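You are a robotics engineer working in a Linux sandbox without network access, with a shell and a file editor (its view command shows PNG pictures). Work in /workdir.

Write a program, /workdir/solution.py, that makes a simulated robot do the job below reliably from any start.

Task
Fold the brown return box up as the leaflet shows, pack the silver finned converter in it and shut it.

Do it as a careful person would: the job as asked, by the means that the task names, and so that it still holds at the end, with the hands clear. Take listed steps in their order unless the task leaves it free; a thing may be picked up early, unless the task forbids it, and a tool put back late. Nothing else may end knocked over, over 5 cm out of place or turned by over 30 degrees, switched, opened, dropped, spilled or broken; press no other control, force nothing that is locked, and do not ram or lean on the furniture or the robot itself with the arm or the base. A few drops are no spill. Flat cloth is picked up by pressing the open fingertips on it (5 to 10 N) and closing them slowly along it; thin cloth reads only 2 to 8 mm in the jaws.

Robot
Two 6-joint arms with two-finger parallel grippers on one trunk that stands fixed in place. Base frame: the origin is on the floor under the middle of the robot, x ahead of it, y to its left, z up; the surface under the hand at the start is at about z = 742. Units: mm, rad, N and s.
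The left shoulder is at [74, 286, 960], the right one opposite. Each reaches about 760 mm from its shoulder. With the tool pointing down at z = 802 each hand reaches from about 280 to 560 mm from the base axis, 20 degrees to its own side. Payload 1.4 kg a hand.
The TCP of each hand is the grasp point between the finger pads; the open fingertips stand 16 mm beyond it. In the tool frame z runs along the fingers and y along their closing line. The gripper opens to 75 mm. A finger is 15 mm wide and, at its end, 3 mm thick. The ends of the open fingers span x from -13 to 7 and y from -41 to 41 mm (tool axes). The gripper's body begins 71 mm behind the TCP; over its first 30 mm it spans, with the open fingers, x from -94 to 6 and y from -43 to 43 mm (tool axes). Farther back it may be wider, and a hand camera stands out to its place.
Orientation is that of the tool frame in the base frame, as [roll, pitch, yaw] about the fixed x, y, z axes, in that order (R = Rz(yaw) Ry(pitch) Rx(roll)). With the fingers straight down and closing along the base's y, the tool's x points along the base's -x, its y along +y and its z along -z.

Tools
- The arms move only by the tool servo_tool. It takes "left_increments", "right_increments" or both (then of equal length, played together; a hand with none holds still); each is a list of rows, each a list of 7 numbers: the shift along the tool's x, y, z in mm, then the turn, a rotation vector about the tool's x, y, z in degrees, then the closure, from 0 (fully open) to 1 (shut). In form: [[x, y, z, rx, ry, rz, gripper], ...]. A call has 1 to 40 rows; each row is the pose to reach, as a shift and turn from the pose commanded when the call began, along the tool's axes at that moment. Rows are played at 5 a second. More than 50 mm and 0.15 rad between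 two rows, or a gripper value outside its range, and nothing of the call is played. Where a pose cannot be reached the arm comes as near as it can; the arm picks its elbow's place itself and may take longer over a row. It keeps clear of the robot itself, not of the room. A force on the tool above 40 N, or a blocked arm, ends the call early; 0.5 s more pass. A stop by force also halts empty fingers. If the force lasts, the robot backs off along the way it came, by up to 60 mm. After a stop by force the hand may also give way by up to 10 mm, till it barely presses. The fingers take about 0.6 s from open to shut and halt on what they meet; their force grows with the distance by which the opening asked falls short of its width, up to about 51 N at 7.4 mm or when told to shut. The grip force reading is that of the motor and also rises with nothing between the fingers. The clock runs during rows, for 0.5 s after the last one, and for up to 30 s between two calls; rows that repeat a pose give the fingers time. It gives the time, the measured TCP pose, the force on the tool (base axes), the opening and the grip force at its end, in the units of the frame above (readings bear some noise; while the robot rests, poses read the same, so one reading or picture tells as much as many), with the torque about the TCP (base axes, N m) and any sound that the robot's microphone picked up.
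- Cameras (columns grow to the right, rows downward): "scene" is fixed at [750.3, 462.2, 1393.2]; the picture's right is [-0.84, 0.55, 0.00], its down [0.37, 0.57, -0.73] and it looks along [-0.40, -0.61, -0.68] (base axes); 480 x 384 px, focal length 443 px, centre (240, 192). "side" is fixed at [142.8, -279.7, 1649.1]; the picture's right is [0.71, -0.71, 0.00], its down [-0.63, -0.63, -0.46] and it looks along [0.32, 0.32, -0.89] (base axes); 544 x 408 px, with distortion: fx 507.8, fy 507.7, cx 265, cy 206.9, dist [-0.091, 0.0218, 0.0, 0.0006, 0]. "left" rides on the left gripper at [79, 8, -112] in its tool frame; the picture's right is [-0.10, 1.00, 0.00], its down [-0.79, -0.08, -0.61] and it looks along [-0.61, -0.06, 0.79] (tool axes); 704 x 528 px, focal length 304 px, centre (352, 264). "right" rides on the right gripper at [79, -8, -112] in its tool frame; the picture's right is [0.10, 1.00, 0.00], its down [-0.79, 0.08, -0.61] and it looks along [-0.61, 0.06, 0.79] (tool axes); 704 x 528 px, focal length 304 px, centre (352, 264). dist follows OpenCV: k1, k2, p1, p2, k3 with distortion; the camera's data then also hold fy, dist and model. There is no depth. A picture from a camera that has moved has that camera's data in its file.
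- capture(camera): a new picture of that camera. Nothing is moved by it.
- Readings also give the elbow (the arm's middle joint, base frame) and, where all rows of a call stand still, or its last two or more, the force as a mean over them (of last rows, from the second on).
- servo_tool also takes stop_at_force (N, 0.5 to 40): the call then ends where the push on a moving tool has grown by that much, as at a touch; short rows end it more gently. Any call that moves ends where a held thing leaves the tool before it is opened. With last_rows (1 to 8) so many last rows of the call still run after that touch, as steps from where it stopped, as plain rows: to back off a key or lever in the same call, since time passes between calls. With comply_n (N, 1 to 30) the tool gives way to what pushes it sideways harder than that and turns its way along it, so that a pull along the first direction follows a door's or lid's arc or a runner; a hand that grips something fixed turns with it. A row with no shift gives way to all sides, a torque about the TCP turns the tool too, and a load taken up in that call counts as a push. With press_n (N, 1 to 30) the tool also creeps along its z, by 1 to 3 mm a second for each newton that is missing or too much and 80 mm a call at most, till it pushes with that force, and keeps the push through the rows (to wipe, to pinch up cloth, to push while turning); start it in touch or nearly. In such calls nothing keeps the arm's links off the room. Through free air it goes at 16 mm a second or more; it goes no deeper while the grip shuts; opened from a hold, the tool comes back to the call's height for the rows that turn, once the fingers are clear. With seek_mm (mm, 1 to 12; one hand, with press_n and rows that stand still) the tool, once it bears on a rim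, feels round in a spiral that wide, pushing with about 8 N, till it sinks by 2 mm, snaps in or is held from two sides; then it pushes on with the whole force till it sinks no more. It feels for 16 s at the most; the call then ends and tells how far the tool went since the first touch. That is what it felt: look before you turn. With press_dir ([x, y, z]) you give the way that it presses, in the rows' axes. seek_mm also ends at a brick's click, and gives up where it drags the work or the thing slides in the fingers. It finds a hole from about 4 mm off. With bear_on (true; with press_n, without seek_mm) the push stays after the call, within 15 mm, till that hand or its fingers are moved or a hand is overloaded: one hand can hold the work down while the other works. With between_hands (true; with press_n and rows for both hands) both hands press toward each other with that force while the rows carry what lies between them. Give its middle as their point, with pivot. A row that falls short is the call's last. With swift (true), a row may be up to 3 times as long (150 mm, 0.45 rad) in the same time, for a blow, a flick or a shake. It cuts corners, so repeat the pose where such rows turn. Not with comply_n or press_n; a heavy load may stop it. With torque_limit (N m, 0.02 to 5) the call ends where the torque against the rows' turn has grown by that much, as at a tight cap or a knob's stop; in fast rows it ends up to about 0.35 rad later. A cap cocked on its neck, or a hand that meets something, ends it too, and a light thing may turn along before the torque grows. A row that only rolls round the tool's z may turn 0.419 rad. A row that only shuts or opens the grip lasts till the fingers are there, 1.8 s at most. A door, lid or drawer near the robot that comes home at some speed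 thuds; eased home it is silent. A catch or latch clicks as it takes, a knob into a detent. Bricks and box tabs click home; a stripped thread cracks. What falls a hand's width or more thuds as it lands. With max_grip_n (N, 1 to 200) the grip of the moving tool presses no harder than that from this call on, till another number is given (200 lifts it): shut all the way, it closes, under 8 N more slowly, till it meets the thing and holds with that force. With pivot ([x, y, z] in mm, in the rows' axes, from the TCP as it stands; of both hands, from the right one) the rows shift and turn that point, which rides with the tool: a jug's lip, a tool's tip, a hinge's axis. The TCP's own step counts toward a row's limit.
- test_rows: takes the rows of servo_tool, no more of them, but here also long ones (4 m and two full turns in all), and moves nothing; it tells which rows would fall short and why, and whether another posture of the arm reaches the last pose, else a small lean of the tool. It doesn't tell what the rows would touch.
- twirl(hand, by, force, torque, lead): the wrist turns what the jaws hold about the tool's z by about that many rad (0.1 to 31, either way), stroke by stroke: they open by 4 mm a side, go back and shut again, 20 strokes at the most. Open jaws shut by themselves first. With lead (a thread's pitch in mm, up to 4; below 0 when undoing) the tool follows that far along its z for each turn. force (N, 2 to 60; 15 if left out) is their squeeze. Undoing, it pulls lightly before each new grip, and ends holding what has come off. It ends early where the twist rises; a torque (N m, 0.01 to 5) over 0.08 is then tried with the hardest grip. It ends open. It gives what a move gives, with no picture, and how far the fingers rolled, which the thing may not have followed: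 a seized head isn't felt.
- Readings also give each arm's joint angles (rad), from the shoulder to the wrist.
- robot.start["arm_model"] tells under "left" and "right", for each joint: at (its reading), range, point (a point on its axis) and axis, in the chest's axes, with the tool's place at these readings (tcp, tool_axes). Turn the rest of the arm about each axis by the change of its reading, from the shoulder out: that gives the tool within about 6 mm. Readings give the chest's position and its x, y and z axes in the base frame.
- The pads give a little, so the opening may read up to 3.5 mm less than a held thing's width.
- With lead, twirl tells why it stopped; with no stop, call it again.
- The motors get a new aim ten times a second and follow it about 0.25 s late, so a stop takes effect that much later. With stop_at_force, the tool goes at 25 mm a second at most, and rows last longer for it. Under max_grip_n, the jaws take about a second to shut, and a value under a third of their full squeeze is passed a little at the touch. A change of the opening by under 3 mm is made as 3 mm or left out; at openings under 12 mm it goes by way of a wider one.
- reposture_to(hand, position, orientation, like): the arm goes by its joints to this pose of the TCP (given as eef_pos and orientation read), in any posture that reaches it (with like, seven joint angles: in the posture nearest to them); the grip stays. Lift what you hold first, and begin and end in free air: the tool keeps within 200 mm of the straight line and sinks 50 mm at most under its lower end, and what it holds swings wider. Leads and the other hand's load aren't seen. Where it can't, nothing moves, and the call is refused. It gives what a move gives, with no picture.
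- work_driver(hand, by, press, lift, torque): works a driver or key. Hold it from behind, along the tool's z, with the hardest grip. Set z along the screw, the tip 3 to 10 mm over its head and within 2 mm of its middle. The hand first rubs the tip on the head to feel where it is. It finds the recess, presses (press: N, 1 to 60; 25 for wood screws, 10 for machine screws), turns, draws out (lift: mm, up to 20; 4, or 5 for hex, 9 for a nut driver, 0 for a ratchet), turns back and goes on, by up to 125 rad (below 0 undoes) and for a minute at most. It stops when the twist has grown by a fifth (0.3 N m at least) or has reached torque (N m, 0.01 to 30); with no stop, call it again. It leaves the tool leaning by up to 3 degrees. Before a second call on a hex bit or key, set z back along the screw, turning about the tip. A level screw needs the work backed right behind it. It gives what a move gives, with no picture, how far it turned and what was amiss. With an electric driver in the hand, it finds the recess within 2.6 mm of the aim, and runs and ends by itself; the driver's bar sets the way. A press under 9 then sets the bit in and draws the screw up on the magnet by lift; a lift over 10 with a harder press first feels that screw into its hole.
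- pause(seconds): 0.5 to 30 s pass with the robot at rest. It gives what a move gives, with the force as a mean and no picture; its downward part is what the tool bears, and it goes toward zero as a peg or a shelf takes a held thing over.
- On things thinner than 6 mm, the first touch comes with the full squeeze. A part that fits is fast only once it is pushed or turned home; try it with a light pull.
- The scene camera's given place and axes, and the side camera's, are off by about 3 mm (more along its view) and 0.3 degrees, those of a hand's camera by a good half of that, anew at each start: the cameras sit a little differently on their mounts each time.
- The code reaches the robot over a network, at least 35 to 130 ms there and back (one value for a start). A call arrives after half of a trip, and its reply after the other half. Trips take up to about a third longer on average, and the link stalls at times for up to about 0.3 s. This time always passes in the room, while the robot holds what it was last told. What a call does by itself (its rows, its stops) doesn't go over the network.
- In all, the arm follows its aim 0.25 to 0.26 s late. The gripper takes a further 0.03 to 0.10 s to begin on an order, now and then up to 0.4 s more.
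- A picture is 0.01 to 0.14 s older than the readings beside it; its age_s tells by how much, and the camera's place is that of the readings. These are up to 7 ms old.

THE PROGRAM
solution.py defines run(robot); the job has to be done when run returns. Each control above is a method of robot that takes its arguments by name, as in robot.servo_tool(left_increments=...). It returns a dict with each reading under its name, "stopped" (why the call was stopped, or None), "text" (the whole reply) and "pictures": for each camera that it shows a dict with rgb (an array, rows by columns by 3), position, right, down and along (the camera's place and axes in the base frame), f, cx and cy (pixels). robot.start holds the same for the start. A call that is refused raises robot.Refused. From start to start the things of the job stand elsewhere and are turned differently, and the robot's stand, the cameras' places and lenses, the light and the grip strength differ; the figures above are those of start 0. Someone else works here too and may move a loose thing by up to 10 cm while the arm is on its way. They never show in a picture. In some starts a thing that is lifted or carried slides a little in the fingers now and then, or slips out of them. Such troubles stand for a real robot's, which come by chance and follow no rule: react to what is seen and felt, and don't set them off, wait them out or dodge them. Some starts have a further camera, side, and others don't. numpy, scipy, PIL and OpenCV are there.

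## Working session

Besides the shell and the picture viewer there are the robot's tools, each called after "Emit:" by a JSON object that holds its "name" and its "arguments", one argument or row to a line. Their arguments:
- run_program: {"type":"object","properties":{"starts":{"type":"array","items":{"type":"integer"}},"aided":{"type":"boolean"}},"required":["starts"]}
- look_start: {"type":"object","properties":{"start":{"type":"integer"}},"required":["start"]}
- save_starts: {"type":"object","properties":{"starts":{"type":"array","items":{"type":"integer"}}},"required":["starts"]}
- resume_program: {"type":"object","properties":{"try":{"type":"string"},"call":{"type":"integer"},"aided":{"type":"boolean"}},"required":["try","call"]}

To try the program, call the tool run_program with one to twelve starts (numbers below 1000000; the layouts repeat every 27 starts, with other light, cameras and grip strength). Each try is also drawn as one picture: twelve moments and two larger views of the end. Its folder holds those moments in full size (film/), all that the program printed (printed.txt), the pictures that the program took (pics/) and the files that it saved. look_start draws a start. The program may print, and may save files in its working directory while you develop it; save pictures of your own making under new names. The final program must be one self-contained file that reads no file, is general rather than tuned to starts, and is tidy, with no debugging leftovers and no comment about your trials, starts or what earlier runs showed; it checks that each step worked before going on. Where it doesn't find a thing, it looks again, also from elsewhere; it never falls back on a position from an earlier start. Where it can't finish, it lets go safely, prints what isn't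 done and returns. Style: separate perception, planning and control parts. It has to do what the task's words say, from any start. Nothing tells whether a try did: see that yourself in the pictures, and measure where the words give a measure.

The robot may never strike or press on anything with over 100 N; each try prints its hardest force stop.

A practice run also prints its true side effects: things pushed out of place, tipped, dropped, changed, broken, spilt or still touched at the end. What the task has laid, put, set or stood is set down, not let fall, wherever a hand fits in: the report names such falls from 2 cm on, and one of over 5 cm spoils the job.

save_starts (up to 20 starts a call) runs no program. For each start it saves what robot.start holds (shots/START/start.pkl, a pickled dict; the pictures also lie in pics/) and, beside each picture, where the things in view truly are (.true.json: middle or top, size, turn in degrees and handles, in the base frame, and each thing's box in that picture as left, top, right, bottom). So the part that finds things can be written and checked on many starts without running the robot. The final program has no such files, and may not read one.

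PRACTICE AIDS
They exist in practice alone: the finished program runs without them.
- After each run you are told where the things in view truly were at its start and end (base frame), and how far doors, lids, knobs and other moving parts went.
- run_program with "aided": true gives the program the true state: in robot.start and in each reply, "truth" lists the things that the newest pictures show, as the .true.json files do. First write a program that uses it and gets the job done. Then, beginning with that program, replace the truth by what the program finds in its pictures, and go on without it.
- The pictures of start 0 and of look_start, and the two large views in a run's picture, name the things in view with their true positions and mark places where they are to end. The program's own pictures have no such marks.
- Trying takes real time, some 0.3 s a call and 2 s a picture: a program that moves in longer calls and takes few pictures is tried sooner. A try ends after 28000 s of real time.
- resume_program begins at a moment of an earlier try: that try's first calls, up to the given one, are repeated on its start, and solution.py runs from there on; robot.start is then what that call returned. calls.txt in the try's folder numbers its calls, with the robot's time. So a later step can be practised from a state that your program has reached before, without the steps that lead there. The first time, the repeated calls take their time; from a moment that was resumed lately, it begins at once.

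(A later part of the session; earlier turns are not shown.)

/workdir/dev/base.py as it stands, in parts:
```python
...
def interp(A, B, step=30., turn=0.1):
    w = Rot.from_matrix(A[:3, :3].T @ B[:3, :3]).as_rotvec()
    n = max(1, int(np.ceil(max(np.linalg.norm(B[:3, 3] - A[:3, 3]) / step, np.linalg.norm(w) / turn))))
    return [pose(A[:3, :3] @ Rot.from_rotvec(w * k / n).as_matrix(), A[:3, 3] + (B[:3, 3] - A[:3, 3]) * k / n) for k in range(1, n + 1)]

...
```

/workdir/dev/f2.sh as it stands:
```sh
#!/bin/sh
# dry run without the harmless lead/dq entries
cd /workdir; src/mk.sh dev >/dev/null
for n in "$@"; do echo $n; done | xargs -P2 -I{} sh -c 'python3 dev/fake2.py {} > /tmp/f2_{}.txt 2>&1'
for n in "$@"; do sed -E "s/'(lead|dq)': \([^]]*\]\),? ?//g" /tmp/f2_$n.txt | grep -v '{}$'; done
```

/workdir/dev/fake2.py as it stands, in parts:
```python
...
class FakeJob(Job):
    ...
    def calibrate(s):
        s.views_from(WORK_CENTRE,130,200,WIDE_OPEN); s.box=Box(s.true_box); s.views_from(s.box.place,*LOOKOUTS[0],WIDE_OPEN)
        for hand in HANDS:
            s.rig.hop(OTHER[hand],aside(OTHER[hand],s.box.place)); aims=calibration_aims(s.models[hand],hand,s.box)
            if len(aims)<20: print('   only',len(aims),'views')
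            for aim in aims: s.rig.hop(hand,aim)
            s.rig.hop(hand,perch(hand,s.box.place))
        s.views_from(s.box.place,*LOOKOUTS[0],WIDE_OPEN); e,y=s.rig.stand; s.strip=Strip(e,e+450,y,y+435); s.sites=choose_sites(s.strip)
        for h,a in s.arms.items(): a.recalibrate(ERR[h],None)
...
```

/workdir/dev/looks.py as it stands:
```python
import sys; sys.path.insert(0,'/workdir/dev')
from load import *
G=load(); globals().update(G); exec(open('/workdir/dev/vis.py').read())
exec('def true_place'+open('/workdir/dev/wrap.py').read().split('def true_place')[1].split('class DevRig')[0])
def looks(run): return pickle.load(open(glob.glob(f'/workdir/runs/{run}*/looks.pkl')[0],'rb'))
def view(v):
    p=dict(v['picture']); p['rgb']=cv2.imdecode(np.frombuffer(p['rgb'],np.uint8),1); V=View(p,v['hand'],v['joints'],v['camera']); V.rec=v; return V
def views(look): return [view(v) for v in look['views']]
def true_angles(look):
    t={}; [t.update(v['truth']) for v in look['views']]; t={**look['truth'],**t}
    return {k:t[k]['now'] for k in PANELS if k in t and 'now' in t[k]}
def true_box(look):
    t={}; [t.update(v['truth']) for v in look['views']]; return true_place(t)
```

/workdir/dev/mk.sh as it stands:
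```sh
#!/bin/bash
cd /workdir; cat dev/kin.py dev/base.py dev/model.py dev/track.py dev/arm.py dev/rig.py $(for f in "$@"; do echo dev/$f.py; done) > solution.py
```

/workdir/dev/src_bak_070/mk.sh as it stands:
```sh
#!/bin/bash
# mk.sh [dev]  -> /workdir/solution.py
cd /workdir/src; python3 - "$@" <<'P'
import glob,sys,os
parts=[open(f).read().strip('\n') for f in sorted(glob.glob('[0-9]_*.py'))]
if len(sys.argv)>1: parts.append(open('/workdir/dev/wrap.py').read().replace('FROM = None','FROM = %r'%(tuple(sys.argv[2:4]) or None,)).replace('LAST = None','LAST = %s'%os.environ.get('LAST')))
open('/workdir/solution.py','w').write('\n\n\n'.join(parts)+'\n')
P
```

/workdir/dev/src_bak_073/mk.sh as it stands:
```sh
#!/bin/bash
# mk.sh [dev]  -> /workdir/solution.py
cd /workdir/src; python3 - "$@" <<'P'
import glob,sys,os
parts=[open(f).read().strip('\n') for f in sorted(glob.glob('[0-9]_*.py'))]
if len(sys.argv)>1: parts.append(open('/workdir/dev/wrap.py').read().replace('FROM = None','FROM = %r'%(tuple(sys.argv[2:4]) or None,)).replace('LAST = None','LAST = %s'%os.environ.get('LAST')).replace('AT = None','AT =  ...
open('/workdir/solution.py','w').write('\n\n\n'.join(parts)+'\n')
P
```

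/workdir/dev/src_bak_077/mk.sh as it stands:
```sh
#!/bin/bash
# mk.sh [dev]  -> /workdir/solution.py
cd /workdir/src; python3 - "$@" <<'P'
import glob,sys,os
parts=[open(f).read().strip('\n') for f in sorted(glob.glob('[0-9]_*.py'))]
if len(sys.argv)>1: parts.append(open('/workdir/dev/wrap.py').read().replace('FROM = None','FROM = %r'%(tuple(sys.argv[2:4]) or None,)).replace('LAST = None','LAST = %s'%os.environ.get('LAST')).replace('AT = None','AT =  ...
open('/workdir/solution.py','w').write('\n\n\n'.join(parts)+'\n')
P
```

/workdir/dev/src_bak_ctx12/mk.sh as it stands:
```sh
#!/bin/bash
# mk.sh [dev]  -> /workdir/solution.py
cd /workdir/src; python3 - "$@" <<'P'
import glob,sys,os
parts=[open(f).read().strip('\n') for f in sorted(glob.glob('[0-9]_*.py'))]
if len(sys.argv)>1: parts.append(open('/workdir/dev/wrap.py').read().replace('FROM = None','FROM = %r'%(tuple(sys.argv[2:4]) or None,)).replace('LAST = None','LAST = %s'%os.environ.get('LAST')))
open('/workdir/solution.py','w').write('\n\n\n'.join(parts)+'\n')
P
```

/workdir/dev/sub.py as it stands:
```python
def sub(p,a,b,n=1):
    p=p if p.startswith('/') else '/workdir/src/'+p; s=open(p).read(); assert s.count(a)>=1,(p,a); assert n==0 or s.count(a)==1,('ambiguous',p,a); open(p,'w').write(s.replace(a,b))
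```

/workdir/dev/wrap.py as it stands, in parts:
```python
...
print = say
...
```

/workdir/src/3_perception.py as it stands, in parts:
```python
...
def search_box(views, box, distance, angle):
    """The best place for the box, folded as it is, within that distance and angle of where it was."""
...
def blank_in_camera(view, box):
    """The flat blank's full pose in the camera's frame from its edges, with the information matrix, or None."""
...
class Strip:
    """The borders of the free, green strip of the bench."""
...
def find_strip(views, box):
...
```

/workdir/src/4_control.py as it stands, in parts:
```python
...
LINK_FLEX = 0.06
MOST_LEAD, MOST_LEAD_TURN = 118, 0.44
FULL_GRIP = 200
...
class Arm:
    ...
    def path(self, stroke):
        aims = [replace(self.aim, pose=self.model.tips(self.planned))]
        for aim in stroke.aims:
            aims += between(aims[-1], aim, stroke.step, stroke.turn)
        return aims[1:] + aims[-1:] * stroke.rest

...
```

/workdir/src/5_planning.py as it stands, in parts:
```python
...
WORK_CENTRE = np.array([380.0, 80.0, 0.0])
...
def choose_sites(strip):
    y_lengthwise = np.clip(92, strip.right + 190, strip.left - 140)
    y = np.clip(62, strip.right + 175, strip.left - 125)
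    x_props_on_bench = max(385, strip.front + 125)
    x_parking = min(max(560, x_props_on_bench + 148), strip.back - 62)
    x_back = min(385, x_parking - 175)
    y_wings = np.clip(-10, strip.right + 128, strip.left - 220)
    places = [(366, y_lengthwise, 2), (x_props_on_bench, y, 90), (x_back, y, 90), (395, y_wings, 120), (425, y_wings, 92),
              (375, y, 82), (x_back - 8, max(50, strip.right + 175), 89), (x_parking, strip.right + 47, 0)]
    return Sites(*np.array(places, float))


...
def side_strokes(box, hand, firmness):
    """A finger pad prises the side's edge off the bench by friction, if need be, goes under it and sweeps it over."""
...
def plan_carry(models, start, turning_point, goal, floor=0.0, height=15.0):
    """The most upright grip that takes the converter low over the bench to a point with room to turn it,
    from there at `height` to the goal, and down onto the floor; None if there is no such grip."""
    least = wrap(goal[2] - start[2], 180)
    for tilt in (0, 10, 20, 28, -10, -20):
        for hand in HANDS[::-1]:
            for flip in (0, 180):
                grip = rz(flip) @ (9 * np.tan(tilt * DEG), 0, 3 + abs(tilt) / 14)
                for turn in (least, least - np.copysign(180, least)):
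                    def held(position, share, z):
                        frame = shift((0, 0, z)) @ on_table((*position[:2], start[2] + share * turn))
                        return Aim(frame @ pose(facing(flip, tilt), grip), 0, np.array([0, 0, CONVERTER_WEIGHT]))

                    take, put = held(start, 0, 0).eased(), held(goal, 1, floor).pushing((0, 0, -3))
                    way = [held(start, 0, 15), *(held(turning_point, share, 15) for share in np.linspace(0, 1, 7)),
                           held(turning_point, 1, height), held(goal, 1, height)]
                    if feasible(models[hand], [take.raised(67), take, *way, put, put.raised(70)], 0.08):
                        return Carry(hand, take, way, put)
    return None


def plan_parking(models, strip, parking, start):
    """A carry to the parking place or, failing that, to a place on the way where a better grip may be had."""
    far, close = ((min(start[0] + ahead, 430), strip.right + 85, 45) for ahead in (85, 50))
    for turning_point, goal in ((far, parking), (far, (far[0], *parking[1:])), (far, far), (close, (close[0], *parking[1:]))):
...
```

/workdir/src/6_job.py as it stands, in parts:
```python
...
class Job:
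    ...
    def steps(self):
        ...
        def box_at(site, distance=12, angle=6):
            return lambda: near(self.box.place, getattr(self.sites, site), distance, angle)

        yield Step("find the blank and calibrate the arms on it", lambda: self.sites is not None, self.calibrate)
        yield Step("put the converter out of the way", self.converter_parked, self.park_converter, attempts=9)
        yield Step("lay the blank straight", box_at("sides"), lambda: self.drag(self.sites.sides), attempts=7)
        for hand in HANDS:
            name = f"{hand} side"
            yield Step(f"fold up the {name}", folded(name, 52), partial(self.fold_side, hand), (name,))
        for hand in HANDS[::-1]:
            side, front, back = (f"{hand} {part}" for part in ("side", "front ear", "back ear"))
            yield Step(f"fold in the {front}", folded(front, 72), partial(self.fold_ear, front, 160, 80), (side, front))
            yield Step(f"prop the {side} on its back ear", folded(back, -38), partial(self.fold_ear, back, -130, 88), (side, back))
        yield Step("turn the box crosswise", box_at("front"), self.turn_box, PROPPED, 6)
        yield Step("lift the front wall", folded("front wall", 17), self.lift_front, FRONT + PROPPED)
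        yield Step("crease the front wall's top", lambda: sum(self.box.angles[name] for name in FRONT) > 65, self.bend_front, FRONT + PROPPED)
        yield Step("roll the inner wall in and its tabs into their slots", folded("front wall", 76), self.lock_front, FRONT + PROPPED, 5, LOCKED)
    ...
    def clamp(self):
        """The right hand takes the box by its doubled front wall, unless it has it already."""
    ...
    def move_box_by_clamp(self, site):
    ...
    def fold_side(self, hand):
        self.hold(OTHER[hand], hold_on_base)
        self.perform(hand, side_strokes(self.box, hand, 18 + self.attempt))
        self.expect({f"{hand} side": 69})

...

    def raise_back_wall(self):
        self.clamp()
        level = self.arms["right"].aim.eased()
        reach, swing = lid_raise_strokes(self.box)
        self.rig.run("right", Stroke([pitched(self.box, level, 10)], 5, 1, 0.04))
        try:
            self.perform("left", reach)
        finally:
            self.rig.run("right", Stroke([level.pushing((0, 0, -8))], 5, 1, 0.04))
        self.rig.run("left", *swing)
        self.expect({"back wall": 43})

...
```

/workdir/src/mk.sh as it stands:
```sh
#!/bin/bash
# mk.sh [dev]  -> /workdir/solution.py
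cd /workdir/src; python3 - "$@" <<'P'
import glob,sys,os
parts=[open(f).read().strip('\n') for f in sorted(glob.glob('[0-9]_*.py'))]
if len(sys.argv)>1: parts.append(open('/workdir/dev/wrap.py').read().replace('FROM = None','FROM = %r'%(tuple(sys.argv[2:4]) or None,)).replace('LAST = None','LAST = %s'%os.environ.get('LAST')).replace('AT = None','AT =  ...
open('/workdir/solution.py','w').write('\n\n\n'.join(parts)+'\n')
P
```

```bash
cd /workdir && python3 - <<'P'
import sys; sys.path.insert(0,'dev')
from sub import sub
sub('5_planning.py','''    y_lengthwise = np.clip(92, strip.right + 190, strip.left - 140)
    y = np.clip(62, strip.right + 175, strip.left - 125)
    x_props_on_bench = max(385, strip.front + 125)
    x_parking = min(max(560, x_props_on_bench + 148), strip.back - 62)
    x_back = min(385, x_parking - 175)
    y_wings = np.clip(-10, strip.right + 128, strip.left - 220)
    places = [(366, y_lengthwise, 2), (x_props_on_bench, y, 90), (x_back, y, 90), (395, y_wings, 120), (425, y_wings, 92),
              (375, y, 82), (x_back - 8, max(50, strip.right + 175), 89), (x_parking, strip.right + 47, 0)]
''','''    y_lengthwise = np.clip(92, strip.right + 194, strip.left - 140)
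    y = np.clip(62, strip.right + 175, strip.left - 125)
    x_front = max(np.interp(y, (62, 125), (385, 350)), strip.front + 125)
    x_parking = min(max(560, x_front + 148), strip.back - 62)
    x_back = np.clip(x_parking - 175, 358, 385)
    y_clear_of_parking = strip.right + np.interp(x_parking - x_back, (145, 165), (205, 175))
    y_wings = np.clip(-10, strip.right + 128, strip.left - 220)
    places = [(366, y_lengthwise, -3), (x_front, y, 90), (x_back, max(y, y_clear_of_parking), 90), (395, y_wings, 120), (425, y_wings, 92),
              (375, y, 82), (x_back - 8, max(50, y_clear_of_parking), 89), (x_parking, strip.right + 47, 0)]
''')
sub('6_job.py','''    def raise_back_wall(self):
        self.clamp()
''','''    def raise_back_wall(self):
        self.move_box_by_clamp(self.sites.back)
''')
sub('4_control.py','MOST_LEAD, MOST_LEAD_TURN = 118, 0.44','MOST_LEAD, MOST_LEAD_TURN = 112, 0.42')
sub('6_job.py','partial(self.fold_side, hand), (name,))','partial(self.fold_side, hand), (name,), 6)')
sub('6_job.py','side_strokes(self.box, hand, 18 + self.attempt)','side_strokes(self.box, hand, (18, 15, 20)[self.attempt % 3])')
sub('5_planning.py','''    return None




def converter_slide''','''    return None


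def converter_slide''')
P
time dev/f2.sh 20 14 24 26 6 0 12 10 | cut -c1-250
```

```text
start 20 [150, -150]
   !! put the converter out of the {'scenery': (10, 'rrun', [130, -186, 4])}
   !! roll the inner wall in and i {'short': (-4, 'rrun', [-46, 4, 105])}
   !! fold the left wing {'box': (8, 'lhop', [148, 114, 107])}
start 14 [150, -100]
   !! put the converter out of the {'scenery': (8, 'rrun', [-228, -78, 4])}
   !! roll the inner wall in and i {'short': (-5, 'rrun', [-46, 4, 105])}
   !! fold in the left back ear {'conv': (6, 'rrun', [-35, -10, 40])}
   !! raise the back wall {'conv': (6, 'rrun', [-35, -10, 40])}
   !! fold the left wing {'box': (12, 'lhop', [148, 114, 107])}
start 24 [200, -100]
   !! put the converter out of the {'scenery': (7, 'rrun', [-47, -222, 4])}
   !! roll the inner wall in and i {'short': (-5, 'rrun', [-46, 4, 105])}
   !! fold the left wing {'box': (12, 'lhop', [148, 114, 107])}
start 26 [150, -50]
   !! roll the inner wall in and i {'cmd': (0, 'lrun', [-52, 58, 41]), 'short': (-33, 'rrun', [-46, 4, 105])}
start 6 [300, -100]
   !! roll the inner wall in and i {'short': (-25, 'rrun', [-51, 11, 105])}
   !! draw the box within reach {'short': (-5, 'rhop', [-46, 0, 85])}
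   !! fold the left wing {'box': (12, 'lhop', [148, 114, 107])}
   !! pack the converter {'scenery': (8, 'rrun', [-98, -223, 5])}
start 0 [200, -250]
   !! fold the left wing {'box': (5, 'lhop', [148, 114, 107])}
start 12 [150, -100]
   !! put the converter out of the {'scenery': (9, 'rrun', [-3, -238, 4])}
   !! roll the inner wall in and i {'short': (-6, 'rrun', [-46, 4, 105])}
   !! fold in the left back ear {'conv': (6, 'rrun', [-35, -10, 40])}
   !! raise the back wall {'conv': (6, 'rrun', [-35, -10, 40])}
   !! fold the left wing {'box': (12, 'lhop', [148, 114, 107])}
start 10 [150, -150]
   !! roll the inner wall in and i {'short': (-4, 'rrun', [-46, 4, 105])}
   !! fold the left wing {'box': (8, 'lhop', [148, 114, 107])}
real	1m43.029s
user	3m20.999s
sys	0m0.574s
```

```bash
cd /workdir && python3 - <<'P'
import sys; sys.path.insert(0,'dev')
from sub import sub
sub('5_planning.py','np.interp(y, (62, 125), (385, 350))','np.interp(y, (62, 85), (385, 374))')
sub('5_planning.py','np.interp(x_parking - x_back, (145, 165), (205, 175))','np.interp(x_parking - x_back, (145, 185), (205, 175))')
sub('/workdir/dev/fake2.py',"s.strip=Strip(e,e+450,y,y+435)","s.strip=Strip(e,e+float(os.environ.get('BACK',450)),y,y+435)")
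P
dev/f2.sh 14 26 | cut -c1-250;  BACK=404 dev/f2.sh 20 | cut -c1-250; BACK=434 dev/f2.sh 10 12 | cut -c1-250
```

```text
start 14 [150, -100]
   !! put the converter out of the {'scenery': (8, 'rrun', [-228, -78, 4])}
   !! turn the box crosswise {'short': (-4, 'lrun', [114, -13, 72])}
   !! roll the inner wall in and i {'short': (-6, 'rrun', [-46, 4, 105])}
   !! fold the left wing {'box': (12, 'lhop', [148, 114, 107])}
start 26 [150, -50]
   !! roll the inner wall in and i {'short': (-25, 'rrun', [-49, 8, 105])}
start 20 [150, -150]
   !! put the converter out of the {'scenery': (10, 'rrun', [130, -186, 3]), 'short': (-5, 'rrun', [264, -82, 124])}
   !! roll the inner wall in and i {'short': (-4, 'rrun', [-46, 4, 105])}
   !! fold in the left back ear {'conv': (4, 'rrun', [-35, -10, 40])}
   !! raise the back wall {'conv': (4, 'rrun', [-35, -10, 40])}
   !! fold the left wing {'box': (8, 'lhop', [148, 114, 107])}
   !! fold the flap {'conv': (2, 'rrun', [-35, -10, 40])}
start 10 [150, -150]
   !! roll the inner wall in and i {'short': (-4, 'rrun', [-46, 4, 105])}
   !! fold in the left back ear {'conv': (9, 'rrun', [-35, -10, 40])}
   !! raise the back wall {'conv': (9, 'rrun', [-35, -10, 40])}
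   !! fold the left wing {'box': (8, 'lhop', [148, 114, 107])}
start 12 [150, -100]
   !! put the converter out of the {'scenery': (9, 'rrun', [-3, -238, 4])}
   !! turn the box crosswise {'short': (-4, 'lrun', [114, -13, 72])}
   !! roll the inner wall in and i {'short': (-6, 'rrun', [-46, 4, 105])}
   !! fold in the left back ear {'conv': (9, 'rrun', [-35, -10, 40])}
   !! raise the back wall {'conv': (9, 'rrun', [-35, -10, 40])}
   !! fold the left wing {'box': (12, 'lhop', [148, 114, 107])}
```

```bash
cd /workdir && python3 - <<'P'
import sys; sys.path.insert(0,'dev')
from sub import sub
sub('5_planning.py','np.interp(x_parking - x_back, (145, 185), (205, 175))','np.interp(x_parking - x_back, (140, 190), (230, 175))')
P
BACK=404 dev/f2.sh 20 | cut -c1-250; BACK=434 dev/f2.sh 10 12 | cut -c1-250
cat > /tmp/mem.py <<'P'
import sys,resource,time; sys.path.insert(0,'/workdir/dev')
from looks import *
L=looks('078_start128'); cal=L[0]; del L
print('base',resource.getrusage(0).ru_maxrss/1e3); t=time.time()
vs=views(cal); print(len(vs),resource.getrusage(0).ru_maxrss/1e3,time.time()-t)
b=Box(*cal['after'])
ps=[blank_in_camera(v,search_box([v],b,60,18)) for v in vs]; print(sum(p is not None for p in ps),resource.getrusage(0).ru_maxrss/1e3,time.time()-t)
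print(find_strip(vs,b),resource.getrusage(0).ru_maxrss/1e3,time.time()-t)
search_box([vs[0]], Box(WORK_CENTRE), 200, 180); print(resource.getrusage(0).ru_maxrss/1e3,time.time()-t)
P
python3 /tmp/mem.py
```

```text
start 20 [150, -150]
   !! put the converter out of the {'scenery': (10, 'rrun', [130, -186, 3]), 'short': (-5, 'rrun', [264, -82, 124])}
   !! roll the inner wall in and i {'short': (-4, 'rrun', [-46, 4, 105])}
   !! fold in the left back ear {'conv': (10, 'rrun', [-35, -10, 40])}
   !! raise the back wall {'conv': (10, 'rrun', [-35, -10, 40])}
   !! fold the left wing {'box': (8, 'lhop', [148, 114, 107])}
   !! fold the flap {'conv': (9, 'rrun', [-35, -10, 40])}
start 10 [150, -150]
   !! roll the inner wall in and i {'short': (-4, 'rrun', [-46, 4, 105])}
   !! fold in the left back ear {'conv': (9, 'rrun', [-35, -10, 40])}
   !! raise the back wall {'conv': (9, 'rrun', [-35, -10, 40])}
   !! fold the left wing {'box': (8, 'lhop', [148, 114, 107])}
start 12 [150, -100]
   !! put the converter out of the {'scenery': (9, 'rrun', [-3, -238, 4])}
   !! turn the box crosswise {'short': (-4, 'lrun', [114, -13, 72])}
   !! roll the inner wall in and i {'short': (-6, 'rrun', [-46, 4, 105])}
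   !! fold in the left back ear {'conv': (9, 'rrun', [-35, -10, 40])}
   !! raise the back wall {'conv': (9, 'rrun', [-35, -10, 40])}
   !! fold the left wing {'box': (12, 'lhop', [148, 114, 107])}
base 151.884
46 315.708 2.2010838985443115
46 333.576 16.561999082565308
Strip(front=np.float64(144.3422192615788), back=np.float64(554.3422192615787), right=np.float64(-149.6766591022095), left=np.float64(290.3233408977905)) 333.764 16.680887460708618
348.996 18.476738691329956
```

```bash
cd /workdir && cp -r src dev/src_bak_080 && src/mk.sh dev
```

```text
(no output)
```

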